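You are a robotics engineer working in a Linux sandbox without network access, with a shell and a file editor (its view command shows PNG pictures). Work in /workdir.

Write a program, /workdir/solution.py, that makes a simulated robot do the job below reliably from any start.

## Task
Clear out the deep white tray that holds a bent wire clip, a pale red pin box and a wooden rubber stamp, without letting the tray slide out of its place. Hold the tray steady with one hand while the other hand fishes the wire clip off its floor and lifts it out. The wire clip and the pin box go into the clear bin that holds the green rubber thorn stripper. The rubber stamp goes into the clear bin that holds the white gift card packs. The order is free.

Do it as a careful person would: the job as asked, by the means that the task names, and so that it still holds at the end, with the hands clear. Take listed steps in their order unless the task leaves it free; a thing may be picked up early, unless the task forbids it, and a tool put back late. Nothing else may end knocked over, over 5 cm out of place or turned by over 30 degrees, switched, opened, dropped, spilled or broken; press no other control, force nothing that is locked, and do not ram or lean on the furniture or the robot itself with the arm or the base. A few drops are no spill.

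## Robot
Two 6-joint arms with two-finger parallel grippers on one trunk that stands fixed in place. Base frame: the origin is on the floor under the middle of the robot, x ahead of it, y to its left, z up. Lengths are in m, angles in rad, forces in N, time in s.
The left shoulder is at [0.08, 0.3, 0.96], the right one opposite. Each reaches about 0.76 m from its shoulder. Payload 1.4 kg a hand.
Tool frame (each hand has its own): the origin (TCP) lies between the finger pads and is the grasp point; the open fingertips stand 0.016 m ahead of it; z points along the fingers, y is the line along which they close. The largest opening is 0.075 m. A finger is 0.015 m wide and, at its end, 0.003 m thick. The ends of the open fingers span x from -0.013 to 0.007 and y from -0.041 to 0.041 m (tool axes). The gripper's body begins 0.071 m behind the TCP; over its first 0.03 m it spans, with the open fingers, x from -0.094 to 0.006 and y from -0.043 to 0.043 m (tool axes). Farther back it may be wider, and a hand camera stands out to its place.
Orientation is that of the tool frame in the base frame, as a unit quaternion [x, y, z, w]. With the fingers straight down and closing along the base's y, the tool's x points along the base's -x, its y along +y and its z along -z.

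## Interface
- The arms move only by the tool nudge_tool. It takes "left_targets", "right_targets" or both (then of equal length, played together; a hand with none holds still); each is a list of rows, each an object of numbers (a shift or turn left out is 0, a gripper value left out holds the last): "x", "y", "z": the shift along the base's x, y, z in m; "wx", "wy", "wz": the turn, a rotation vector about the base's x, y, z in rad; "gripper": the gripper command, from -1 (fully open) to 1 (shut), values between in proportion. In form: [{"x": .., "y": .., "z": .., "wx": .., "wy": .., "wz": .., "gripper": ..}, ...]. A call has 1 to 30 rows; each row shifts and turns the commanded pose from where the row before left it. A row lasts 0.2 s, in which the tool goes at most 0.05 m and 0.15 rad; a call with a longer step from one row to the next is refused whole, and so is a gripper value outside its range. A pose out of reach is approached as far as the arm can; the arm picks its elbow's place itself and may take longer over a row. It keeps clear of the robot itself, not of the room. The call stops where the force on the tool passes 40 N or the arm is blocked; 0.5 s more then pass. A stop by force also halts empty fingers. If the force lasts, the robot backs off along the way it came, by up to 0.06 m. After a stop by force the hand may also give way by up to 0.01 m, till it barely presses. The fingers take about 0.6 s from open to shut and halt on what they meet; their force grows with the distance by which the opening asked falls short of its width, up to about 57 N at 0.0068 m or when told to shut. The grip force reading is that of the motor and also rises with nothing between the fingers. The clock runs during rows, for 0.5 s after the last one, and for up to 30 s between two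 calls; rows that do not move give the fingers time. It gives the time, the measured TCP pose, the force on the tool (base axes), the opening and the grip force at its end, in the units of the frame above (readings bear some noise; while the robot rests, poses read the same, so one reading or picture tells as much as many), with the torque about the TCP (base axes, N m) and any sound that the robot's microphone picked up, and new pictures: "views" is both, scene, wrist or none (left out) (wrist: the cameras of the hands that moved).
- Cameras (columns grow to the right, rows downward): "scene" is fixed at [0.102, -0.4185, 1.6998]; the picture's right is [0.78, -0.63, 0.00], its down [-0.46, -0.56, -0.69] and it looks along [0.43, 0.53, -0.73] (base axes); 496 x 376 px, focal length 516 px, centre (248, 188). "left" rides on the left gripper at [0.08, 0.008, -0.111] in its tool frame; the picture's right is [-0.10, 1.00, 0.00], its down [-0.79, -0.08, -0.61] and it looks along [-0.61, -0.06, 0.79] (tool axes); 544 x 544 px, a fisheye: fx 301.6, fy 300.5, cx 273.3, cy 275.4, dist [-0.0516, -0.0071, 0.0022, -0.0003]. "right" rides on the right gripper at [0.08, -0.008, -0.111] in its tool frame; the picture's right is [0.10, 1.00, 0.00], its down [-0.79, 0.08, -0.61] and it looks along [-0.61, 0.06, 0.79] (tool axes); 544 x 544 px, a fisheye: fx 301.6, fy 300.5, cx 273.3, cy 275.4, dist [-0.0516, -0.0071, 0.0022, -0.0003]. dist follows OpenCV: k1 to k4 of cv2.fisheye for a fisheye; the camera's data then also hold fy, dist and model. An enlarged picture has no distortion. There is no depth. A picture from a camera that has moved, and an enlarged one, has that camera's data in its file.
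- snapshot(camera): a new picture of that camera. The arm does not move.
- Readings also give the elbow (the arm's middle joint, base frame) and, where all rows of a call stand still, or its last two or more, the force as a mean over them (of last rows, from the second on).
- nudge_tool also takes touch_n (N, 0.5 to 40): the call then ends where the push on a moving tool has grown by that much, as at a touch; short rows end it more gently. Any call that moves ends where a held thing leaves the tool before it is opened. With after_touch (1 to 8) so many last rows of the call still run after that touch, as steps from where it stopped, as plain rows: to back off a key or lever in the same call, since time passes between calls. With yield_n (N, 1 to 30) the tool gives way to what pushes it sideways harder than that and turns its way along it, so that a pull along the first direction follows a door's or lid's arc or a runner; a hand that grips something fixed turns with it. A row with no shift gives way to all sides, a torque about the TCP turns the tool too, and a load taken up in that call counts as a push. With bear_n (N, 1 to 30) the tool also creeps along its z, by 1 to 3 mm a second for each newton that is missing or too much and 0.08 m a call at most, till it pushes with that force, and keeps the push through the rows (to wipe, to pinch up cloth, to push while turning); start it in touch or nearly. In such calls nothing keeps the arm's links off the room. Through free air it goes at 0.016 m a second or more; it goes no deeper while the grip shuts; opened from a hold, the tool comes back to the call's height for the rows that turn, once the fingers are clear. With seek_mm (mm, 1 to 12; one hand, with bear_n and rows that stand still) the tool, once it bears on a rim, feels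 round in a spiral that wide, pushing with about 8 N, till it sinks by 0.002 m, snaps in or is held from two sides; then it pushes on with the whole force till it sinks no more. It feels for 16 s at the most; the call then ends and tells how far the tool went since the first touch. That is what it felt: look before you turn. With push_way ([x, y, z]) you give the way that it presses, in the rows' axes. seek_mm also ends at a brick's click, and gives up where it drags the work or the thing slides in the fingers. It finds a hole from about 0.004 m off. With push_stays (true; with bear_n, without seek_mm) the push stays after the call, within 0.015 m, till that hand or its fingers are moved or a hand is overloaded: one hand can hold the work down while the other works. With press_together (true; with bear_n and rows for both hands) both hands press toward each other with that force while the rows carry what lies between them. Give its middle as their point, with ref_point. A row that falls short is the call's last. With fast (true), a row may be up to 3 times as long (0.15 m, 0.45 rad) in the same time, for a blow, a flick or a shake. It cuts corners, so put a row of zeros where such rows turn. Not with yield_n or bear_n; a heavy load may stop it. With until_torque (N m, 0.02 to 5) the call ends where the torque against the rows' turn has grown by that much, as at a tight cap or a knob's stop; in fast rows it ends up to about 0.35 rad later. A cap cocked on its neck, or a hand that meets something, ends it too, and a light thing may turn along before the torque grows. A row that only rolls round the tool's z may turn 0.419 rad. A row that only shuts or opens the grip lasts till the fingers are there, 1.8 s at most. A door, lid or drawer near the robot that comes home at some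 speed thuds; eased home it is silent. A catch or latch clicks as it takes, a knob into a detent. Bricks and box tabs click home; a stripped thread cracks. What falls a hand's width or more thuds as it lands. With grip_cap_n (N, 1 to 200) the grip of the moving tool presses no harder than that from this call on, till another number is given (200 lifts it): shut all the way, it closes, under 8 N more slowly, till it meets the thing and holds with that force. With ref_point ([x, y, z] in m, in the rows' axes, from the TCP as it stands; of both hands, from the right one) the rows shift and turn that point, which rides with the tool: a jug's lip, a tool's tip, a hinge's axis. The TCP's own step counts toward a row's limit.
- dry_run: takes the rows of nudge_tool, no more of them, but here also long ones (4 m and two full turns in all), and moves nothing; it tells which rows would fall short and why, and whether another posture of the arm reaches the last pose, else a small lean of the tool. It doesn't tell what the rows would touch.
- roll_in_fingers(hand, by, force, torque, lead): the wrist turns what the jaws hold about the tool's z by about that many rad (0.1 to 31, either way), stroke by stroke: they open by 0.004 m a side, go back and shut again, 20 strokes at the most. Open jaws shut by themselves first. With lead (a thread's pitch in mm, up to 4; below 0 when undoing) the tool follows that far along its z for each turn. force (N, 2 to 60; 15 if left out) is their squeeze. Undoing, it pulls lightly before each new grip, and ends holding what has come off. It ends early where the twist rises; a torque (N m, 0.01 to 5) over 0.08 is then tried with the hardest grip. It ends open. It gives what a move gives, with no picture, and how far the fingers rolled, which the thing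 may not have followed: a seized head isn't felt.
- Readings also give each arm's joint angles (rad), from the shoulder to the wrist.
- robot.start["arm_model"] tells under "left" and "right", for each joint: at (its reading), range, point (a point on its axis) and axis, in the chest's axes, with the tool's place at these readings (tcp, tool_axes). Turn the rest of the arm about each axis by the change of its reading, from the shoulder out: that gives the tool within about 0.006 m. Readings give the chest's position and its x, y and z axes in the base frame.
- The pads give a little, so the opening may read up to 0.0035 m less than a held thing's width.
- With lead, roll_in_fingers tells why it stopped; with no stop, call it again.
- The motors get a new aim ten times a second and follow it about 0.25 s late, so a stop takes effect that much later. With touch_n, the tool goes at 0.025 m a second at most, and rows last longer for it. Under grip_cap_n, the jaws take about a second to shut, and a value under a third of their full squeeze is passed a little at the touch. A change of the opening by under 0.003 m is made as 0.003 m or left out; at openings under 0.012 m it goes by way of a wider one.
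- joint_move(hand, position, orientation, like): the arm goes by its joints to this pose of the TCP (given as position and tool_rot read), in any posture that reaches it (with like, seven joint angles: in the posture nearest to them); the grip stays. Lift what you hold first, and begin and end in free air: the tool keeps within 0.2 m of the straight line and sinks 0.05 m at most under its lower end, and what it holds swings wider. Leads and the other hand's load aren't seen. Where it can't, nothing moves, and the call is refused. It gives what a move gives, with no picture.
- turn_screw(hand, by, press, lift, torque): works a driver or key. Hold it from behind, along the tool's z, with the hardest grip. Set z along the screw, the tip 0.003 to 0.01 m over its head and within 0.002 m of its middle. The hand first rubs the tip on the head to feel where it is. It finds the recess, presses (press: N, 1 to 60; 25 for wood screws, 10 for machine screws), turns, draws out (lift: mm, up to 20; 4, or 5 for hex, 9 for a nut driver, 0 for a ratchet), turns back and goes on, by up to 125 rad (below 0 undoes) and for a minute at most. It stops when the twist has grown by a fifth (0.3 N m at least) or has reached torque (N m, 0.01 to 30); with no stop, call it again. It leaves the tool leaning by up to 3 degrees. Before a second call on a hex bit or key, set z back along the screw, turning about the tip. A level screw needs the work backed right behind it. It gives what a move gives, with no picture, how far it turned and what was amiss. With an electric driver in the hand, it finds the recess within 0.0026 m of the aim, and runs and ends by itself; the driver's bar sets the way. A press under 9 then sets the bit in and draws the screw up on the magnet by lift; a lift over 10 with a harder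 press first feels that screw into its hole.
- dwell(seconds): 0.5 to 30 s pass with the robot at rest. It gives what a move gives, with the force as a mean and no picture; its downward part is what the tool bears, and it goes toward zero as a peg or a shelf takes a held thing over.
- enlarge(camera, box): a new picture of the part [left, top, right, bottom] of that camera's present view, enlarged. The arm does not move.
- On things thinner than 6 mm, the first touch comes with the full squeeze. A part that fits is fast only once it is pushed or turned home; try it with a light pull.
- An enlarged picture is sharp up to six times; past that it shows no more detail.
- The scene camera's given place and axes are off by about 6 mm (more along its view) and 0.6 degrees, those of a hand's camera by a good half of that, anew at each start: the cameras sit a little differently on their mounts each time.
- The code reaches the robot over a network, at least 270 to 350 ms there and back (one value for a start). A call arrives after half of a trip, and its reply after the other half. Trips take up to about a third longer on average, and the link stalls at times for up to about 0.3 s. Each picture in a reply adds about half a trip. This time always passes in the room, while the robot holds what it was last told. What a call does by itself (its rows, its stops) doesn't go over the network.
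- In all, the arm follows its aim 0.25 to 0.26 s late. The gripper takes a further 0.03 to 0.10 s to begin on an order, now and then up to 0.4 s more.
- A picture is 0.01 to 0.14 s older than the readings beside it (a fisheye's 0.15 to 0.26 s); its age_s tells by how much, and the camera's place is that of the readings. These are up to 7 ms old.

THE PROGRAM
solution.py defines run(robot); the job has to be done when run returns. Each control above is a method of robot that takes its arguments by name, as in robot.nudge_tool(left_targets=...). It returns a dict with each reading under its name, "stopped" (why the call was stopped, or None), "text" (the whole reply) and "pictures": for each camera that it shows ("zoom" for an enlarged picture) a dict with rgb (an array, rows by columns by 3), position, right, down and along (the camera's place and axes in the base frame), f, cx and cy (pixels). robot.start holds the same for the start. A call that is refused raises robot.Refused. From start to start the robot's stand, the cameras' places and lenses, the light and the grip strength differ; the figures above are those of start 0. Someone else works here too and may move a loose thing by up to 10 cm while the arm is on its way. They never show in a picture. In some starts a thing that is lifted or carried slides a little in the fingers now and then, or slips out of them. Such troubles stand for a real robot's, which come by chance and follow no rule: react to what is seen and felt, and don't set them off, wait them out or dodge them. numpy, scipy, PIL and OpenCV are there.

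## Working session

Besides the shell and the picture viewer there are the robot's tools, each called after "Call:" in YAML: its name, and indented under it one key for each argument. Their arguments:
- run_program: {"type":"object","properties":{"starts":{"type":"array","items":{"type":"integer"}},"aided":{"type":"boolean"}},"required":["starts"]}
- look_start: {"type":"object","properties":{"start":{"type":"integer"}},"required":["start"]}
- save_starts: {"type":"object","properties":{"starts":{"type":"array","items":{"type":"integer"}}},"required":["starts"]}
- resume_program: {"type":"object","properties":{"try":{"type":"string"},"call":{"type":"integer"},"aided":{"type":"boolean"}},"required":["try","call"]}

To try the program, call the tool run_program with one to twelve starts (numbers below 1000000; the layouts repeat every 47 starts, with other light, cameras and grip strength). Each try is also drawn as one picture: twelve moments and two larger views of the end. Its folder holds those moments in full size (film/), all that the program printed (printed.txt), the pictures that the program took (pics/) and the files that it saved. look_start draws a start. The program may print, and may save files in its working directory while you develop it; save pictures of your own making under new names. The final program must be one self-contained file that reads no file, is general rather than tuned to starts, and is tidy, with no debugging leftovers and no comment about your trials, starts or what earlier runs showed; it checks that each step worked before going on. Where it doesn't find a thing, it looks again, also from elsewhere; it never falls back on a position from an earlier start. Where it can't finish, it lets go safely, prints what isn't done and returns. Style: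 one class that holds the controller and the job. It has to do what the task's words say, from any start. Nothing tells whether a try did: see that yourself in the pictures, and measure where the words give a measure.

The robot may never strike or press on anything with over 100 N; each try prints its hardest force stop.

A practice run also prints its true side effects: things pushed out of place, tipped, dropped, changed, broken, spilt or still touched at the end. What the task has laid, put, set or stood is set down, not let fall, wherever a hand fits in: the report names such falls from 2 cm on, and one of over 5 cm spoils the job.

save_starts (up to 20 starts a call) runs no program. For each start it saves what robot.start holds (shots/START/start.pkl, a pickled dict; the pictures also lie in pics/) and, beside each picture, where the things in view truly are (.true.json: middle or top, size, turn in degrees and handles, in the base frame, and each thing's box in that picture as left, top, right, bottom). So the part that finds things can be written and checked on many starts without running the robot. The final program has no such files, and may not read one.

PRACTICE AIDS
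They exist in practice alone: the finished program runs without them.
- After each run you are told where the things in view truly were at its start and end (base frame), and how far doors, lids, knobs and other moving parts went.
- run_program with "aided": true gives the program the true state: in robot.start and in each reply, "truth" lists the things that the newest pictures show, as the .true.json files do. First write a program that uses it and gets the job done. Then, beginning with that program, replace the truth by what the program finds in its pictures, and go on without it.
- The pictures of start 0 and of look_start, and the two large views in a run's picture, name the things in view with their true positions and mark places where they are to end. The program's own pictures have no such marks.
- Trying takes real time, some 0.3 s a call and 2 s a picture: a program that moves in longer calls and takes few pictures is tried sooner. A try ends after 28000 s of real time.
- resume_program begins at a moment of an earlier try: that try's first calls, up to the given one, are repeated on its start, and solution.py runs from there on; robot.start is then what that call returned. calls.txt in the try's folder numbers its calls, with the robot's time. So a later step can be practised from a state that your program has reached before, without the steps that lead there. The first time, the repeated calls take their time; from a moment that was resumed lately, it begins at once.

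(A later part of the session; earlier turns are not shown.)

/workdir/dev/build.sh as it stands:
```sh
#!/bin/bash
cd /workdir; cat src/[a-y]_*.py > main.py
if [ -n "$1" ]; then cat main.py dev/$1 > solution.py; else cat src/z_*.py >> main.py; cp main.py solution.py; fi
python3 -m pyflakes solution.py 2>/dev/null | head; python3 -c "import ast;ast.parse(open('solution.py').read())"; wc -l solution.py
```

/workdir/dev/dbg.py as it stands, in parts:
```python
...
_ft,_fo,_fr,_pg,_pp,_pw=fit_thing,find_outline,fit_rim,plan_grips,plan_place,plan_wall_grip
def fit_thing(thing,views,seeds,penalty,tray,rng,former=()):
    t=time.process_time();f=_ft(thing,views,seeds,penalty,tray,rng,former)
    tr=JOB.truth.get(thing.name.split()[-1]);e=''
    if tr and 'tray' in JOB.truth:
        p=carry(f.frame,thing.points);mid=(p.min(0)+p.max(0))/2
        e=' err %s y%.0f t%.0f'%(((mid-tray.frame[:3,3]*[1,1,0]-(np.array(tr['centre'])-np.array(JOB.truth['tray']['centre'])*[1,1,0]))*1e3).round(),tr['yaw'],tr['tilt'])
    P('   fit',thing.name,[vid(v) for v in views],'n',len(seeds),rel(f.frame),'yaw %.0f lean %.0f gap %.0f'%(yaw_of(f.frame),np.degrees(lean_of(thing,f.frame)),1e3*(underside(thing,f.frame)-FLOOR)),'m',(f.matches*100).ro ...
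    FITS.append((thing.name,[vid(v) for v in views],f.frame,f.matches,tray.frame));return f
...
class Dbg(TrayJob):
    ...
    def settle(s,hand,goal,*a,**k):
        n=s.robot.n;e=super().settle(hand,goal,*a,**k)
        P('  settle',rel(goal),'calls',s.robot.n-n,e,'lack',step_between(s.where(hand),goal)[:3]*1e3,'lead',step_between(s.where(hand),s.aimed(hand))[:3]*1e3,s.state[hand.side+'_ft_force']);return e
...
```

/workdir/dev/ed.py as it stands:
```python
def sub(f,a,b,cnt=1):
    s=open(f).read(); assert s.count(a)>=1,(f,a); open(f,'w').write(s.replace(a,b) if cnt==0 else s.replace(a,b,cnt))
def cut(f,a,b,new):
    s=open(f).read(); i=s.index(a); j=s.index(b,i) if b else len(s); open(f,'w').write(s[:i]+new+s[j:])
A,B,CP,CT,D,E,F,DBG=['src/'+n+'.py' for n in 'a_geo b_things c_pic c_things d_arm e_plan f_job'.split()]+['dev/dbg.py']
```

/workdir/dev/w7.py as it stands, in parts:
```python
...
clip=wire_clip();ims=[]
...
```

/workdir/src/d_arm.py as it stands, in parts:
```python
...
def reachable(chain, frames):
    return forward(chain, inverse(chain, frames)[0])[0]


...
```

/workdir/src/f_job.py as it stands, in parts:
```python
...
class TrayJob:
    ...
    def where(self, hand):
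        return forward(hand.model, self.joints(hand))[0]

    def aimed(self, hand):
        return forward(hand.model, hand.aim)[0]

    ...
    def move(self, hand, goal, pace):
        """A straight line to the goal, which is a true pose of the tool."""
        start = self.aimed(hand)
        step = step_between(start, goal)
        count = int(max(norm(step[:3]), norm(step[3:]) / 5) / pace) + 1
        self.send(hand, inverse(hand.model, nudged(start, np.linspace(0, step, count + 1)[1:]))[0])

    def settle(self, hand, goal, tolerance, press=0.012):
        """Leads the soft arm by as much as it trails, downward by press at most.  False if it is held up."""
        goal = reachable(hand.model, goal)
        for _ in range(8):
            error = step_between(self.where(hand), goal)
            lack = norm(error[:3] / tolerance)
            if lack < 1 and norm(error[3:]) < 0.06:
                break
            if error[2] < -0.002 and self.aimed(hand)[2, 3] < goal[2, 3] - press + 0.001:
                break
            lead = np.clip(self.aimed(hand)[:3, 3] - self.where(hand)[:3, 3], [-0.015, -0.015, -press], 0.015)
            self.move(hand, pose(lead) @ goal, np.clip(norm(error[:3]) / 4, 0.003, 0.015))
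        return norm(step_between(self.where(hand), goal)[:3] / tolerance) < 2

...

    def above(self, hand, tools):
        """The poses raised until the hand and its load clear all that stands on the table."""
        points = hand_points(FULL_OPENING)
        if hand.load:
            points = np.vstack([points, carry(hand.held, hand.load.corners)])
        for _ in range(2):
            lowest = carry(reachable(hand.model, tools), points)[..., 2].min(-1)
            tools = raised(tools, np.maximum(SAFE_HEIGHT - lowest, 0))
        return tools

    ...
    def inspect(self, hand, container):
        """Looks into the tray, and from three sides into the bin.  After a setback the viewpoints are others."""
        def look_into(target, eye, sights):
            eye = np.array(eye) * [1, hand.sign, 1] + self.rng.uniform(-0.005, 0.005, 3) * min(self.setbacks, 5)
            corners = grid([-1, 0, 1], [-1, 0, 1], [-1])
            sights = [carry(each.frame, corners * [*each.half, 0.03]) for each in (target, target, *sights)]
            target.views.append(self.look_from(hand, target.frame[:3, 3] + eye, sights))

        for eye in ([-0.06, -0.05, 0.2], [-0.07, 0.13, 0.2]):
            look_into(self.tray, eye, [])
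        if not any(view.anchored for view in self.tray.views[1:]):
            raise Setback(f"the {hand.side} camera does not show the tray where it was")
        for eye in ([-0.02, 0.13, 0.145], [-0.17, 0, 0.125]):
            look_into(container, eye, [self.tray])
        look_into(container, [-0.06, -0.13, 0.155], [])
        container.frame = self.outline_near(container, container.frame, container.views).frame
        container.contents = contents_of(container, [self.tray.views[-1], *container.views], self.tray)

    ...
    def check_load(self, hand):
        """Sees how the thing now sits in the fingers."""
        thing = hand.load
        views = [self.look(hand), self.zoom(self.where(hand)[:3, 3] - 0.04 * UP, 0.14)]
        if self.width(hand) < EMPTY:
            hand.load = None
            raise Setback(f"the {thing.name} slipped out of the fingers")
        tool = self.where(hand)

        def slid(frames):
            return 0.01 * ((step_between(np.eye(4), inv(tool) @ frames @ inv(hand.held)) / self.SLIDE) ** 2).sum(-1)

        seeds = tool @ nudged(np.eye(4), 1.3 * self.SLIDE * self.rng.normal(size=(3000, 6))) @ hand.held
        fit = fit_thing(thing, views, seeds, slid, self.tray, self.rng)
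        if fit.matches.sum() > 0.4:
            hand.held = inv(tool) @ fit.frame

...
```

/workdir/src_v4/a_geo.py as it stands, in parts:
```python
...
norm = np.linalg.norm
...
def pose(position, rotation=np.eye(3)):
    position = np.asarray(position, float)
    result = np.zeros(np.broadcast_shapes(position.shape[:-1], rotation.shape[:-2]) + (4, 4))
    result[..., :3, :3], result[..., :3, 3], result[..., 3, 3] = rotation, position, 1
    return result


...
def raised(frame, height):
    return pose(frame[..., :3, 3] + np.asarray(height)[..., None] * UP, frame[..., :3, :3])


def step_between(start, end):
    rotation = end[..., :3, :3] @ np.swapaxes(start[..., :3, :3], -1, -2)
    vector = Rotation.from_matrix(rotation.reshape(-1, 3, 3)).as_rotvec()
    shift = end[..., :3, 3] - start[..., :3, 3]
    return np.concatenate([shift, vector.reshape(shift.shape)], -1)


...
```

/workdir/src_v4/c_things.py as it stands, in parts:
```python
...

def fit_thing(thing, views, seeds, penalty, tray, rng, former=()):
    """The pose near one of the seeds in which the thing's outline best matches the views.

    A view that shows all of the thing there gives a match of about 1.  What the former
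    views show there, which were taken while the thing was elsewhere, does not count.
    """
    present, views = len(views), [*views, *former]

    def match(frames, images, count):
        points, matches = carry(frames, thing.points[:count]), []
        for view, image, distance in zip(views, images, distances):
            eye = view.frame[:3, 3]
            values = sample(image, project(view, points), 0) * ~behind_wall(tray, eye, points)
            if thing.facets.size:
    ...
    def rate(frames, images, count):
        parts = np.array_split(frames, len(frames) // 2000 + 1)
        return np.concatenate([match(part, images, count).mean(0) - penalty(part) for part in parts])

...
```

View /workdir/view/m.png

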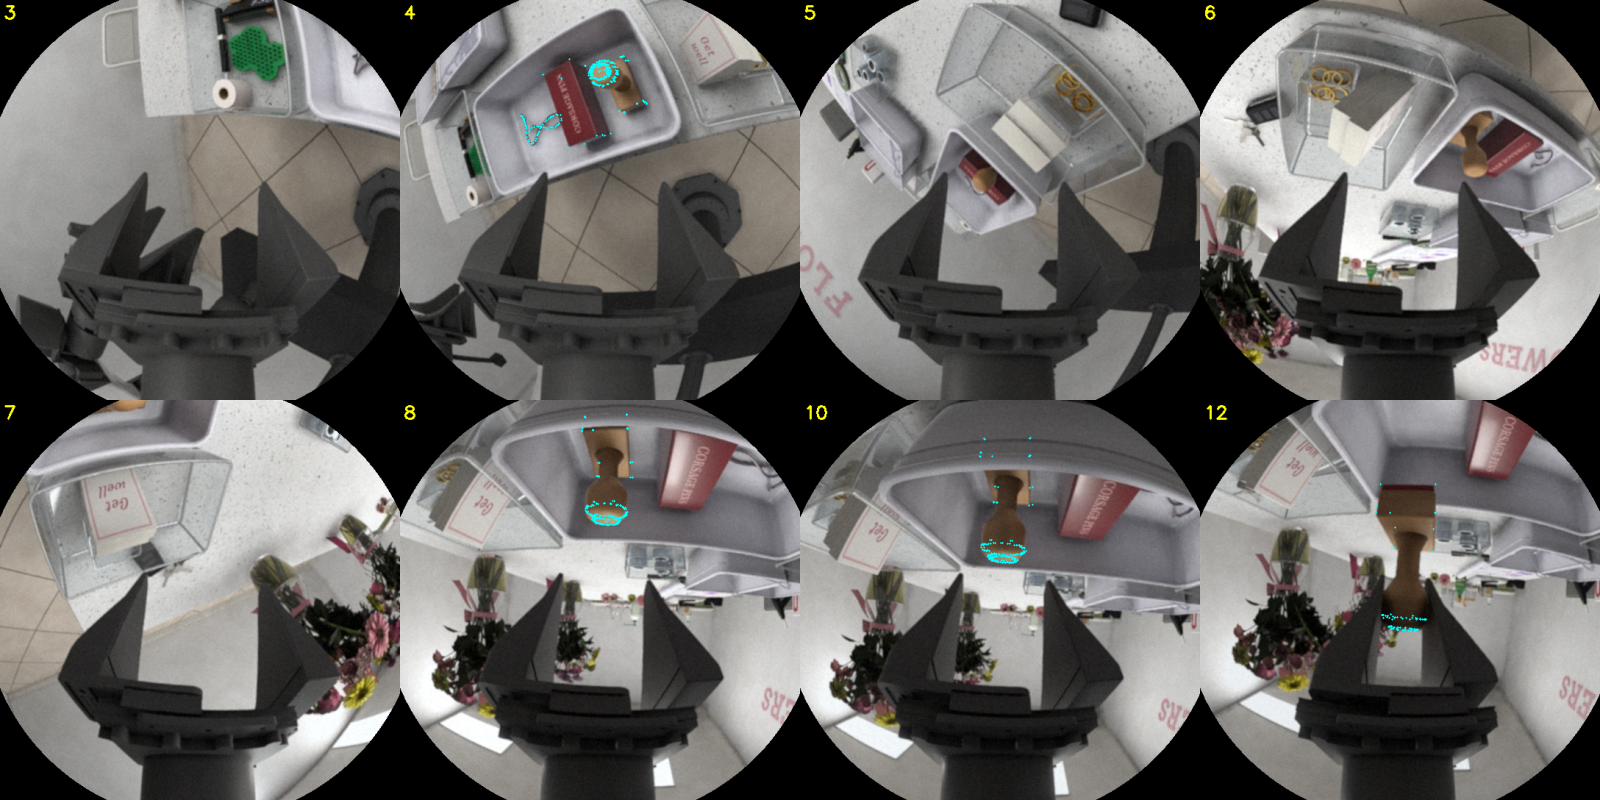

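```bash
cd /workdir; python3 - <<'E'
exec(open('dev/ed.py').read())
sub(F,"([-0.06, -0.05, 0.2], [-0.07, 0.13, 0.2])","([-0.14, -0.02, 0.195], [-0.07, 0.13, 0.2])")
cut(F,"    def settle(self","    def above(self",'''    def settle(self, hand, goal, tolerance, press=0.012, slack=0.0):
        """Leads the soft arm by as much as it trails, downward by press at most.  False if it is held up.

        The tool may end below the goal by the slack.
        """
        goal, gain, last = reachable(hand.model, goal), 1.0, np.zeros(3)
        for left in range(8, -1, -1):
            error, askew = np.split(step_between(self.where(hand), goal), 2)
            error[2] -= np.clip(error[2], 0, slack)
            lack, lead = norm(error / tolerance), self.aimed(hand)[:3, 3] - goal[:3, 3]
            pressing = error[2] < -0.002 and lead[2] < 0.001 - press
            if not left or pressing or (lack < 1 and norm(askew) < 0.06):
                return lack < 2
            gain, last = np.where(error * last < 0, gain / 2, gain).clip(0.3), error
            lead = np.clip(lead + gain * error, [-0.015, -0.015, -press], 0.015)
            self.move(hand, pose(lead) @ goal, np.clip(norm(error) / 4, 0.003, 0.015))

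    def lower(self, hand, goal, press=0.012):
        """Comes down on the goal by stages, and ends where something is in the way.  Gives the height left."""
        for height in (0.04, 0.022, 0.01):
            if self.where(hand)[2, 3] > goal[2, 3] + height + 0.006:
                if not self.settle(hand, raised(goal, height), [0.003, 0.003, 0.006], slack=0.008):
                    break
        else:
            self.settle(hand, goal, 0.003, press)
        return self.where(hand)[2, 3] - goal[2, 3]

''')
sub(CT,"def fit_thing(thing, views, seeds, penalty, tray, rng, former=()):","def fit_thing(thing, views, seeds, penalty, tray, rng, former=(), least=-1.0):")
sub(CT,"""    views show there, which were taken while the thing was elsewhere, does not count.
""","""    views show there, which were taken while the thing was elsewhere, does not count.  A view
    that matches less than least is taken to be blocked, and has no say.
""")
sub(CT,"match(part, images, count).mean(0)","match(part, images, count).clip(least).mean(0)")
sub(F,"fit = fit_thing(thing, views, seeds, slid, self.tray, self.rng)","fit = fit_thing(thing, views, seeds, slid, self.tray, self.rng, least=0.1)")
sub(DBG,"def fit_thing(thing,views,seeds,penalty,tray,rng,former=()):","def fit_thing(thing,views,seeds,penalty,tray,rng,former=(),least=-1):")
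sub(DBG,"f=_ft(thing,views,seeds,penalty,tray,rng,former)","f=_ft(thing,views,seeds,penalty,tray,rng,former,least)")
E
dev/build.sh dbg.py
```

```text
1375 solution.py
```

Call:
run_program:
  starts: [15,16,17,18,23,25,27,28,29,30]
  aided: true

```text
start 15: the program ran to its end; ended at 409 s after 176 calls; force stops 0; side effects: none; picture: runs/016_start15/film.png
truly, at the start (base frame, m): rubber stamp middle [0.54, -0.005, 0.943], turned 0.0 degrees; card bin middle [0.56, -0.135, 0.934], turned 90.0 degrees; ribbon tray middle [0.54, 0.07, 0.936], turned 90.0 degrees; bent wire clip middle [0.547, 0.125, 0.913], turned 90.0 degrees; tool bin middle [0.56, 0.285, 0.934], turned 90.0 degrees; pin box middle [0.54, 0.055, 0.924], turned 0.0 degrees; gold ring middle [0.527, -0.179, 0.909], turned 130.0 degrees; gold ring middle [0.529, -0.179, 0.912], turned -150.0 degrees; lace roll middle [0.488, 0.325, 0.921], turned 89.0 degrees; gold ring middle [0.528, -0.165, 0.915], turned -90.0 degrees; gold ring middle [0.527, -0.156, 0.909], turned 150.0 degrees; gold ring middle [0.529, -0.156, 0.912], turned -130.0 degrees; ring tub middle [0.54, -0.167, 0.926], turned 90.0 degrees; gold ring middle [0.552, -0.17, 0.915], turned -110.0 degrees; key bunch middle [0.603, -0.251, 0.908], turned 0.0 degrees; gold ring middle [0.551, -0.156, 0.912], turned -170.0 degrees
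truly, at the end (base frame, m): rubber stamp middle [0.609, -0.15, 0.943], turned 61.0 degrees; card bin middle [0.56, -0.135, 0.934], turned 90.0 degrees; ribbon tray middle [0.538, 0.069, 0.936], turned 90.0 degrees; bent wire clip middle [0.558, 0.298, 0.917], turned 12.0 degrees; tool bin middle [0.56, 0.285, 0.934], turned 90.0 degrees; pin box middle [0.538, 0.262, 0.928], turned -17.0 degrees; lace roll middle [0.488, 0.325, 0.921], turned 89.0 degrees; gold ring middle [0.529, -0.179, 0.912], turned -150.0 degrees; thorn stripper middle [0.55, 0.285, 0.906], turned 90.0 degrees; gold ring middle [0.527, -0.179, 0.909], turned 130.0 degrees; gold ring middle [0.528, -0.166, 0.915], turned -90.0 degrees; ring tub middle [0.54, -0.167, 0.926], turned 90.0 degrees; gold ring middle [0.551, -0.179, 0.912], turned 170.0 degrees; gift card pack middle [0.54, -0.128, 0.942], turned 90.0 degrees; gold ring middle [0.552, -0.17, 0.915], turned -110.0 degrees; gold ring middle [0.553, -0.179, 0.909], turned 90.0 degrees
Done: the rubber stamp into the bin with the gift cards.
Done: the wire clip into the bin with the thorn stripper.
Done: the pin box into the bin with the thorn stripper.

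start 16: the program ran to its end; ended at 410 s after 174 calls; force stops 0; side effects: none; picture: runs/016_start16/film.png
truly, at the start (base frame, m): rubber stamp middle [0.54, -0.105, 0.943], turned 0.0 degrees; card bin middle [0.56, -0.235, 0.934], turned 90.0 degrees; ribbon tray middle [0.54, -0.03, 0.936], turned 90.0 degrees; bent wire clip middle [0.547, 0.025, 0.913], turned 90.0 degrees; tool bin middle [0.56, 0.185, 0.934], turned 90.0 degrees; pin box middle [0.54, -0.045, 0.924], turned 0.0 degrees; lace roll middle [0.488, 0.225, 0.921], turned 89.0 degrees; gold ring middle [0.528, -0.265, 0.915], turned -90.0 degrees; gold ring middle [0.529, -0.256, 0.912], turned -130.0 degrees; ring tub middle [0.54, -0.267, 0.926], turned 90.0 degrees; gift card pack middle [0.54, -0.228, 0.942], turned 90.0 degrees; gift card pack middle [0.54, -0.211, 0.947], turned 90.0 degrees; thorn stripper middle [0.549, 0.186, 0.906], turned 89.0 degrees; stub wire bundle middle [0.584, 0.243, 0.909], turned 90.0 degrees; key bunch middle [0.603, -0.351, 0.908], turned 0.0 degrees; wire paddle middle [0.612, 0.185, 0.912], turned 89.0 degrees
truly, at the end (base frame, m): rubber stamp middle [0.613, -0.236, 0.943], turned -83.0 degrees; card bin middle [0.56, -0.235, 0.934], turned 90.0 degrees; ribbon tray middle [0.538, -0.03, 0.936], turned 90.0 degrees; bent wire clip middle [0.551, 0.215, 0.919], turned -1.0 degrees; tool bin middle [0.56, 0.185, 0.934], turned 90.0 degrees; pin box middle [0.543, 0.171, 0.928], turned -11.0 degrees; lace roll middle [0.488, 0.225, 0.921], turned 89.0 degrees; gold ring middle [0.528, -0.266, 0.915], turned -90.0 degrees; gold ring middle [0.529, -0.279, 0.912], turned -150.0 degrees; gold ring middle [0.527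, -0.279, 0.909], turned 130.0 degrees; gift card pack middle [0.54, -0.228, 0.942], turned 90.0 degrees; gift card pack middle [0.54, -0.211, 0.947], turned 90.0 degrees; ring tub middle [0.54, -0.267, 0.926], turned 90.0 degrees; gold ring middle [0.552, -0.27, 0.915], turned -110.0 degrees; thorn stripper middle [0.549, 0.186, 0.906], turned 90.0 degrees; stub wire bundle middle [0.588, 0.243, 0.909], turned 90.0 degrees
truly, parts that move: split ring turns from -110 (shut) to 110 (open) degrees: -0.4 at the start, -0.4 to -0.4 on the way, -0.4 at the end; door key turns from -150 (shut) to 150 (open) degrees: 0 at the start, 0 to 0 on the way, 0 at the end
Done: the rubber stamp into the bin with the gift cards.
Done: the wire clip into the bin with the thorn stripper.
Done: the pin box into the bin with the thorn stripper.

start 17: the program ran to its end; ended at 411 s after 171 calls; force stops 0; side effects: none; picture: runs/016_start17/film.png
truly, at the start (base frame, m): rubber stamp middle [0.54, -0.055, 0.943], turned 0.0 degrees; card bin middle [0.56, -0.185, 0.934], turned 90.0 degrees; ribbon tray middle [0.54, 0.02, 0.936], turned 90.0 degrees; bent wire clip middle [0.547, 0.075, 0.913], turned 90.0 degrees; tool bin middle [0.56, 0.235, 0.934], turned 90.0 degrees; pin box middle [0.54, 0.005, 0.924], turned 0.0 degrees; lace roll middle [0.488, 0.275, 0.921], turned 89.0 degrees; gold ring middle [0.529, -0.229, 0.912], turned -150.0 degrees; gold ring middle [0.528, -0.215, 0.915], turned -90.0 degrees; gold ring middle [0.529, -0.206, 0.912], turned -130.0 degrees; thorn stripper middle [0.549, 0.236, 0.906], turned 89.0 degrees; ring tub middle [0.54, -0.217, 0.926], turned 90.0 degrees; gold ring middle [0.551, -0.229, 0.912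], turned 170.0 degrees; gold ring middle [0.552, -0.22, 0.915], turned -110.0 degrees; gold ring middle [0.551, -0.206, 0.912], turned -170.0 degrees; gift card pack middle [0.54, -0.178, 0.942], turned 90.0 degrees
truly, at the end (base frame, m): rubber stamp middle [0.609, -0.188, 0.943], turned -75.0 degrees; card bin middle [0.56, -0.185, 0.934], turned 90.0 degrees; ribbon tray middle [0.537, 0.02, 0.936], turned 90.0 degrees; bent wire clip middle [0.559, 0.257, 0.917], turned 1.0 degrees; tool bin middle [0.56, 0.235, 0.934], turned 90.0 degrees; pin box middle [0.544, 0.211, 0.928], turned -19.0 degrees; lace roll middle [0.488, 0.275, 0.921], turned 89.0 degrees; gold ring middle [0.529, -0.229, 0.912], turned -150.0 degrees; gold ring middle [0.528, -0.216, 0.915], turned -90.0 degrees; ring tub middle [0.54, -0.217, 0.926], turned 90.0 degrees; gold ring middle [0.529, -0.206, 0.912], turned -130.0 degrees; gold ring middle [0.527, -0.207, 0.909], turned 150.0 degrees; gift card pack middle [0.54, -0.178, 0.942], turned 90.0 degrees; gold ring middle [0.551, -0.229, 0.912], turned 170.0 degrees; gold ring middle [0.552, -0.22, 0.915], turned -110.0 degrees; gift card pack middle [0.54, -0.161, 0.947], turned 90.0 degrees
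Done: the rubber stamp into the bin with the gift cards.
Done: the wire clip into the bin with the thorn stripper.
Done: the pin box into the bin with the thorn stripper.

start 18: the program ran to its end; ended at 422 s after 175 calls; force stops 0; side effects: none; picture: runs/016_start18/film.png
truly, at the start (base frame, m): rubber stamp middle [0.54, -0.005, 0.943], turned 0.0 degrees; card bin middle [0.56, -0.135, 0.934], turned 90.0 degrees; ribbon tray middle [0.54, 0.07, 0.936], turned 90.0 degrees; bent wire clip middle [0.547, 0.125, 0.913], turned 90.0 degrees; tool bin middle [0.56, 0.285, 0.934], turned 90.0 degrees; pin box middle [0.54, 0.055, 0.924], turned 0.0 degrees; gold ring middle [0.527, -0.179, 0.909], turned 130.0 degrees; gold ring middle [0.529, -0.179, 0.912], turned -150.0 degrees; lace roll middle [0.488, 0.325, 0.921], turned 89.0 degrees; gold ring middle [0.528, -0.165, 0.915], turned -90.0 degrees; gold ring middle [0.527, -0.156, 0.909], turned 150.0 degrees; gold ring middle [0.529, -0.156, 0.912], turned -130.0 degrees; ring tub middle [0.54, -0.167, 0.926], turned 90.0 degrees; gold ring middle [0.552, -0.17, 0.915], turned -110.0 degrees; key bunch middle [0.603, -0.251, 0.908], turned 0.0 degrees; gold ring middle [0.551, -0.156, 0.912], turned -170.0 degrees
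truly, at the end (base frame, m): rubber stamp middle [0.606, -0.128, 0.943], turned -66.0 degrees; card bin middle [0.56, -0.135, 0.934], turned 90.0 degrees; ribbon tray middle [0.538, 0.07, 0.936], turned 90.0 degrees; bent wire clip middle [0.546, 0.286, 0.917], turned 12.0 degrees; tool bin middle [0.56, 0.285, 0.934], turned 90.0 degrees; pin box middle [0.547, 0.257, 0.93], turned -14.0 degrees; lace roll middle [0.488, 0.325, 0.921], turned 89.0 degrees; thorn stripper middle [0.549, 0.286, 0.906], turned 89.0 degrees; gold ring middle [0.529, -0.179, 0.912], turned -150.0 degrees; gold ring middle [0.527, -0.179, 0.909], turned 130.0 degrees; gold ring middle [0.528, -0.166, 0.915], turned -90.0 degrees; ring tub middle [0.54, -0.167, 0.926], turned 90.0 degrees; gold ring middle [0.529, -0.156, 0.912], turned -130.0 degrees; gold ring middle [0.527, -0.157, 0.909], turned 150.0 degrees; gold ring middle [0.551, -0.179, 0.912], turned 170.0 degrees; gold ring middle [0.553, -0.179, 0.909], turned 90.0 degrees
Done: the rubber stamp into the bin with the gift cards.
Done: the wire clip into the bin with the thorn stripper.
Done: the pin box into the bin with the thorn stripper.

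start 23: the program ran to its end; ended at 543 s after 232 calls; force stops 0; side effects: none; picture: runs/016_start23/film.png
truly, at the start (base frame, m): rubber stamp middle [0.54, -0.055, 0.943], turned 0.0 degrees; card bin middle [0.56, -0.185, 0.934], turned 90.0 degrees; ribbon tray middle [0.54, 0.02, 0.936], turned 90.0 degrees; bent wire clip middle [0.547, 0.075, 0.913], turned 90.0 degrees; tool bin middle [0.56, 0.235, 0.934], turned 90.0 degrees; pin box middle [0.54, 0.005, 0.924], turned 0.0 degrees; lace roll middle [0.488, 0.275, 0.921], turned 89.0 degrees; gold ring middle [0.528, -0.215, 0.915], turned -90.0 degrees; gold ring middle [0.529, -0.206, 0.912], turned -130.0 degrees; ring tub middle [0.54, -0.217, 0.926], turned 90.0 degrees; thorn stripper middle [0.549, 0.236, 0.906], turned 89.0 degrees; gold ring middle [0.552, -0.22, 0.915], turned -110.0 degrees; gold ring middle [0.551, -0.206, 0.912], turned -170.0 degrees; gift card pack middle [0.54, -0.178, 0.942], turned 90.0 degrees; stub wire bundle middle [0.584, 0.293, 0.909], turned 90.0 degrees; gift card pack middle [0.54, -0.161, 0.947], turned 90.0 degrees
truly, at the end (base frame, m): rubber stamp middle [0.6, -0.169, 0.943], turned -69.0 degrees; card bin middle [0.56, -0.185, 0.934], turned 90.0 degrees; ribbon tray middle [0.537, 0.021, 0.936], turned 90.0 degrees; bent wire clip middle [0.55, 0.258, 0.918], turned 2.0 degrees; tool bin middle [0.56, 0.235, 0.934], turned 90.0 degrees; pin box middle [0.537, 0.218, 0.928], turned -10.0 degrees; lace roll middle [0.488, 0.275, 0.921], turned 89.0 degrees; gold ring middle [0.529, -0.229, 0.912], turned -150.0 degrees; gold ring middle [0.527, -0.229, 0.909], turned 130.0 degrees; gold ring middle [0.528,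 -0.215, 0.915], turned -90.0 degrees; gold ring middle [0.529, -0.206, 0.912], turned -130.0 degrees; ring tub middle [0.54, -0.217, 0.926], turned 90.0 degrees; gold ring middle [0.527, -0.206, 0.909], turned 150.0 degrees; gift card pack middle [0.54, -0.178, 0.942], turned 90.0 degrees; gift card pack middle [0.54, -0.161, 0.947], turned 90.0 degrees; gold ring middle [0.551, -0.229, 0.912], turned 170.0 degrees
Setback: the left arm stopped: stopped in row 8 (left hand): the held thing left the tool; the commanded pose is now the measured one.
Setback: the left arm stopped: stopped in row 5 (left hand): the held thing left the tool; the commanded pose is now the measured one.
Done: the rubber stamp into the bin with the gift cards.
Done: the wire clip into the bin with the thorn stripper.
Done: the pin box into the bin with the thorn stripper.

start 25: the program ran to its end; ended at 403 s after 172 calls; force stops 0; side effects: none; picture: runs/016_start25/film.png
truly, at the start (base frame, m): rubber stamp middle [0.54, -0.105, 0.943], turned 0.0 degrees; card bin middle [0.56, -0.235, 0.934], turned 90.0 degrees; ribbon tray middle [0.54, -0.03, 0.936], turned 90.0 degrees; bent wire clip middle [0.547, 0.025, 0.913], turned 90.0 degrees; tool bin middle [0.56, 0.185, 0.934], turned 90.0 degrees; pin box middle [0.54, -0.045, 0.924], turned 0.0 degrees; lace roll middle [0.488, 0.225, 0.921], turned 89.0 degrees; gold ring middle [0.527, -0.256, 0.909], turned 150.0 degrees; gold ring middle [0.528, -0.265, 0.915], turned -90.0 degrees; gold ring middle [0.529, -0.256, 0.912], turned -130.0 degrees; ring tub middle [0.54, -0.267, 0.926], turned 90.0 degrees; gold ring middle [0.552, -0.27, 0.915], turned -110.0 degrees; gold ring middle [0.551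, -0.256, 0.912], turned -170.0 degrees; gift card pack middle [0.54, -0.228, 0.942], turned 90.0 degrees; gift card pack middle [0.54, -0.211, 0.947], turned 90.0 degrees; thorn stripper middle [0.549, 0.186, 0.906], turned 89.0 degrees
truly, at the end (base frame, m): rubber stamp middle [0.61, -0.236, 0.943], turned -80.0 degrees; card bin middle [0.56, -0.235, 0.934], turned 90.0 degrees; ribbon tray middle [0.537, -0.03, 0.936], turned 90.0 degrees; bent wire clip middle [0.537, 0.185, 0.918], turned 30.0 degrees; tool bin middle [0.56, 0.185, 0.934], turned 90.0 degrees; pin box middle [0.541, 0.156, 0.929], turned -16.0 degrees; lace roll middle [0.488, 0.225, 0.921], turned 89.0 degrees; gold ring middle [0.528, -0.266, 0.915], turned -90.0 degrees; gold ring middle [0.529, -0.279, 0.912], turned -150.0 degrees; gold ring middle [0.527, -0.279, 0.909], turned 130.0 degrees; gold ring middle [0.529, -0.256, 0.912], turned -130.0 degrees; gold ring middle [0.527, -0.257, 0.909], turned 150.0 degrees; gift card pack middle [0.54, -0.228, 0.942], turned 90.0 degrees; ring tub middle [0.54, -0.267, 0.926], turned 90.0 degrees; gift card pack middle [0.54, -0.211, 0.947], turned 90.0 degrees; gold ring middle [0.552, -0.27, 0.915], turned -110.0 degrees
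Done: the rubber stamp into the bin with the gift cards.
Done: the wire clip into the bin with the thorn stripper.
Done: the pin box into the bin with the thorn stripper.

start 27: the program ran to its end; ended at 404 s after 175 calls; force stops 0; side effects: none; picture: runs/016_start27/film.png
truly, at the start (base frame, m): rubber stamp middle [0.54, -0.005, 0.943], turned 0.0 degrees; card bin middle [0.56, -0.135, 0.934], turned 90.0 degrees; ribbon tray middle [0.54, 0.07, 0.936], turned 90.0 degrees; bent wire clip middle [0.547, 0.125, 0.913], turned 90.0 degrees; tool bin middle [0.56, 0.285, 0.934], turned 90.0 degrees; pin box middle [0.54, 0.055, 0.924], turned 0.0 degrees; gold ring middle [0.527, -0.179, 0.909], turned 130.0 degrees; gold ring middle [0.529, -0.179, 0.912], turned -150.0 degrees; lace roll middle [0.488, 0.325, 0.921], turned 89.0 degrees; gold ring middle [0.528, -0.165, 0.915], turned -90.0 degrees; gold ring middle [0.527, -0.156, 0.909], turned 150.0 degrees; gold ring middle [0.529, -0.156, 0.912], turned -130.0 degrees; gold ring middle [0.551, -0.179, 0.912], turned 170.0 degrees; ring tub middle [0.54, -0.167, 0.926], turned 90.0 degrees; gold ring middle [0.552, -0.17, 0.915], turned -110.0 degrees; key bunch middle [0.603, -0.251, 0.908], turned 0.0 degrees
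truly, at the end (base frame, m): rubber stamp middle [0.61, -0.154, 0.943], turned 68.0 degrees; card bin middle [0.56, -0.135, 0.934], turned 90.0 degrees; ribbon tray middle [0.539, 0.07, 0.936], turned 90.0 degrees; bent wire clip middle [0.554, 0.302, 0.918], turned 2.0 degrees; tool bin middle [0.56, 0.285, 0.934], turned 90.0 degrees; pin box middle [0.536, 0.262, 0.928], turned -13.0 degrees; lace roll middle [0.488, 0.325, 0.921], turned 89.0 degrees; thorn stripper middle [0.549, 0.286, 0.906], turned 89.0 degrees; ring tub middle [0.54, -0.167, 0.926], turned 90.0 degrees; gift card pack middle [0.54, -0.128, 0.942], turned 90.0 degrees; stub wire bundle middle [0.584, 0.343, 0.909], turned 90.0 degrees; gift card pack middle [0.54, -0.111, 0.947], turned 90.0 degrees; key bunch middle [0.603, -0.251, 0.908], turned 0.0 degrees; wire paddle middle [0.612, 0.285, 0.912], turned 89.0 degrees; chalkboard tag middle [0.628, 0.276, 0.916], turned 89.0 degrees; door key middle [0.64, -0.316, 0.901], turned to 0.0 degrees (shut -150.0, open 150.0)
truly, parts that move: split ring turns from -110 (shut) to 110 (open) degrees: -0.4 at the start, -0.4 to -0.4 on the way, -0.4 at the end; door key turns from -150 (shut) to 150 (open) degrees: 0 at the start, 0 to 0 on the way, 0 at the end; door key turns from -150 (shut) to 150 (open) degrees: 0 at the start, 0 to 0 on the way, 0 at the end
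Done: the rubber stamp into the bin with the gift cards.
Done: the wire clip into the bin with the thorn stripper.
Done: the pin box into the bin with the thorn stripper.

start 28: the program ran to its end; ended at 428 s after 178 calls; force stops 0; side effects: none; picture: runs/016_start28/film.png
truly, at the start (base frame, m): rubber stamp middle [0.54, -0.105, 0.943], turned 0.0 degrees; card bin middle [0.56, -0.235, 0.934], turned 90.0 degrees; ribbon tray middle [0.54, -0.03, 0.936], turned 90.0 degrees; bent wire clip middle [0.547, 0.025, 0.913], turned 90.0 degrees; tool bin middle [0.56, 0.185, 0.934], turned 90.0 degrees; pin box middle [0.54, -0.045, 0.924], turned 0.0 degrees; lace roll middle [0.488, 0.225, 0.921], turned 89.0 degrees; gold ring middle [0.528, -0.265, 0.915], turned -90.0 degrees; gold ring middle [0.529, -0.256, 0.912], turned -130.0 degrees; ring tub middle [0.54, -0.267, 0.926], turned 90.0 degrees; gold ring middle [0.551, -0.279, 0.912], turned 170.0 degrees; gold ring middle [0.552, -0.27, 0.915], turned -110.0 degrees; gold ring middle [0.551, -0.256, 0.912], turned -170.0 degrees; gift card pack middle [0.54, -0.228, 0.942], turned 90.0 degrees; gift card pack middle [0.54, -0.211, 0.947], turned 90.0 degrees; thorn stripper middle [0.549, 0.186, 0.906], turned 89.0 degrees
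truly, at the end (base frame, m): rubber stamp middle [0.613, -0.248, 0.943], turned -87.0 degrees; card bin middle [0.56, -0.235, 0.934], turned 90.0 degrees; ribbon tray middle [0.536, -0.03, 0.936], turned 90.0 degrees; bent wire clip middle [0.537, 0.184, 0.918], turned 33.0 degrees; tool bin middle [0.56, 0.185, 0.934], turned 90.0 degrees; pin box middle [0.542, 0.157, 0.93], turned -15.0 degrees; lace roll middle [0.488, 0.225, 0.921], turned 89.0 degrees; gold ring middle [0.528, -0.266, 0.915], turned -90.0 degrees; gold ring middle [0.529, -0.279, 0.912], turned -150.0 degrees; gold ring middle [0.527, -0.279, 0.909], turned 130.0 degrees; gift card pack middle [0.54, -0.228, 0.942], turned 90.0 degrees; gold ring middle [0.529, -0.256, 0.912], turned -130.0 degrees; gold ring middle [0.527, -0.257, 0.909], turned 150.0 degrees; ring tub middle [0.54, -0.267, 0.926], turned 90.0 degrees; gift card pack middle [0.54, -0.211, 0.947], turned 90.0 degrees; gold ring middle [0.552, -0.27, 0.915], turned -110.0 degrees
Done: the rubber stamp into the bin with the gift cards.
Done: the wire clip into the bin with the thorn stripper.
Done: the pin box into the bin with the thorn stripper.

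start 29: the program ran to its end; ended at 418 s after 176 calls; force stops 0; side effects: none; picture: runs/016_start29/film.png
truly, at the start (base frame, m): rubber stamp middle [0.54, -0.055, 0.943], turned 0.0 degrees; card bin middle [0.56, -0.185, 0.934], turned 90.0 degrees; ribbon tray middle [0.54, 0.02, 0.936], turned 90.0 degrees; bent wire clip middle [0.547, 0.075, 0.913], turned 90.0 degrees; tool bin middle [0.56, 0.235, 0.934], turned 90.0 degrees; pin box middle [0.54, 0.005, 0.924], turned 0.0 degrees; lace roll middle [0.488, 0.275, 0.921], turned 89.0 degrees; ring tub middle [0.54, -0.217, 0.926], turned 90.0 degrees; thorn stripper middle [0.549, 0.236, 0.906], turned 89.0 degrees; gift card pack middle [0.54, -0.178, 0.942], turned 90.0 degrees; stub wire bundle middle [0.584, 0.293, 0.909], turned 90.0 degrees; gift card pack middle [0.54, -0.161, 0.947], turned 90.0 degrees; key bunch middle [0.603, -0.301, 0.908], turned 0.0 degrees; wire paddle middle [0.612, 0.235, 0.912], turned 89.0 degrees; chalkboard tag middle [0.628, 0.226, 0.916], turned 89.0 degrees; door key middle [0.64, -0.366, 0.901], turned to 0.0 degrees (shut -150.0, open 150.0)
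truly, at the end (base frame, m): rubber stamp middle [0.607, -0.176, 0.943], turned -69.0 degrees; card bin middle [0.56, -0.185, 0.934], turned 90.0 degrees; ribbon tray middle [0.536, 0.02, 0.936], turned 90.0 degrees; bent wire clip middle [0.559, 0.246, 0.917], turned 11.0 degrees; tool bin middle [0.56, 0.235, 0.934], turned 90.0 degrees; pin box middle [0.545, 0.216, 0.928], turned -15.0 degrees; lace roll middle [0.488, 0.275, 0.921], turned 89.0 degrees; gold ring middle [0.528, -0.216, 0.915], turned -90.0 degrees; ring tub middle [0.54, -0.217, 0.926], turned 90.0 degrees; gift card pack middle [0.54, -0.178, 0.942], turned 90.0 degrees; gift card pack middle [0.54, -0.161, 0.947], turned 90.0 degrees; gold ring middle [0.551, -0.229, 0.912], turned 170.0 degrees; gold ring middle [0.552, -0.22, 0.915], turned -110.0 degrees; thorn stripper middle [0.549, 0.236, 0.906], turned 89.0 degrees; gold ring middle [0.551, -0.206, 0.912], turned -170.0 degrees; gold ring middle [0.553, -0.207, 0.909], turned 110.0 degrees
truly, parts that move: door key turns from -150 (shut) to 150 (open) degrees: 0 at the start, 0 to 0 on the way, 0 at the end
Done: the rubber stamp into the bin with the gift cards.
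Done: the wire clip into the bin with the thorn stripper.
Done: the pin box into the bin with the thorn stripper.

start 30: the program ran to its end; ended at 420 s after 173 calls; force stops 0; side effects: none; picture: runs/016_start30/film.png
truly, at the start (base frame, m): rubber stamp middle [0.54, -0.055, 0.943], turned 0.0 degrees; card bin middle [0.56, -0.185, 0.934], turned 90.0 degrees; ribbon tray middle [0.54, 0.02, 0.936], turned 90.0 degrees; bent wire clip middle [0.547, 0.075, 0.913], turned 90.0 degrees; tool bin middle [0.56, 0.235, 0.934], turned 90.0 degrees; pin box middle [0.54, 0.005, 0.924], turned 0.0 degrees; lace roll middle [0.488, 0.275, 0.921], turned 89.0 degrees; gold ring middle [0.528, -0.215, 0.915], turned -90.0 degrees; gold ring middle [0.529, -0.206, 0.912], turned -130.0 degrees; ring tub middle [0.54, -0.217, 0.926], turned 90.0 degrees; thorn stripper middle [0.549, 0.236, 0.906], turned 89.0 degrees; gift card pack middle [0.54, -0.178, 0.942], turned 90.0 degrees; gift card pack middle [0.54, -0.161, 0.947], turned 90.0 degrees; stub wire bundle middle [0.584, 0.293, 0.909], turned 90.0 degrees; key bunch middle [0.603, -0.301, 0.908], turned 0.0 degrees; wire paddle middle [0.612, 0.235, 0.912], turned 89.0 degrees
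truly, at the end (base frame, m): rubber stamp middle [0.612, -0.2, 0.943], turned -70.0 degrees; card bin middle [0.56, -0.185, 0.934], turned 90.0 degrees; ribbon tray middle [0.537, 0.021, 0.936], turned 90.0 degrees; bent wire clip middle [0.553, 0.256, 0.918], turned 8.0 degrees; tool bin middle [0.561, 0.235, 0.934], turned 90.0 degrees; pin box middle [0.544, 0.215, 0.928], turned -14.0 degrees; lace roll middle [0.489, 0.275, 0.921], turned 89.0 degrees; gold ring middle [0.528, -0.216, 0.915], turned -90.0 degrees; ring tub middle [0.54, -0.217, 0.926], turned 90.0 degrees; gift card pack middle [0.54, -0.178, 0.942], turned 90.0 degrees; gift card pack middle [0.54, -0.161, 0.947], turned 90.0 degrees; gold ring middle [0.551, -0.229, 0.912], turned 170.0 degrees; gold ring middle [0.552, -0.22, 0.915], turned -110.0 degrees; gold ring middle [0.553, -0.229, 0.909], turned 90.0 degrees; thorn stripper middle [0.551, 0.235, 0.906], turned 89.0 degrees; gold ring middle [0.551, -0.206, 0.912], turned -170.0 degrees
truly, parts that move: door key turns from -150 (shut) to 150 (open) degrees: 0 at the start, 0 to 0 on the way, 0 at the end
Done: the rubber stamp into the bin with the gift cards.
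Done: the wire clip into the bin with the thorn stripper.
Done: the pin box into the bin with the thorn stripper.
```

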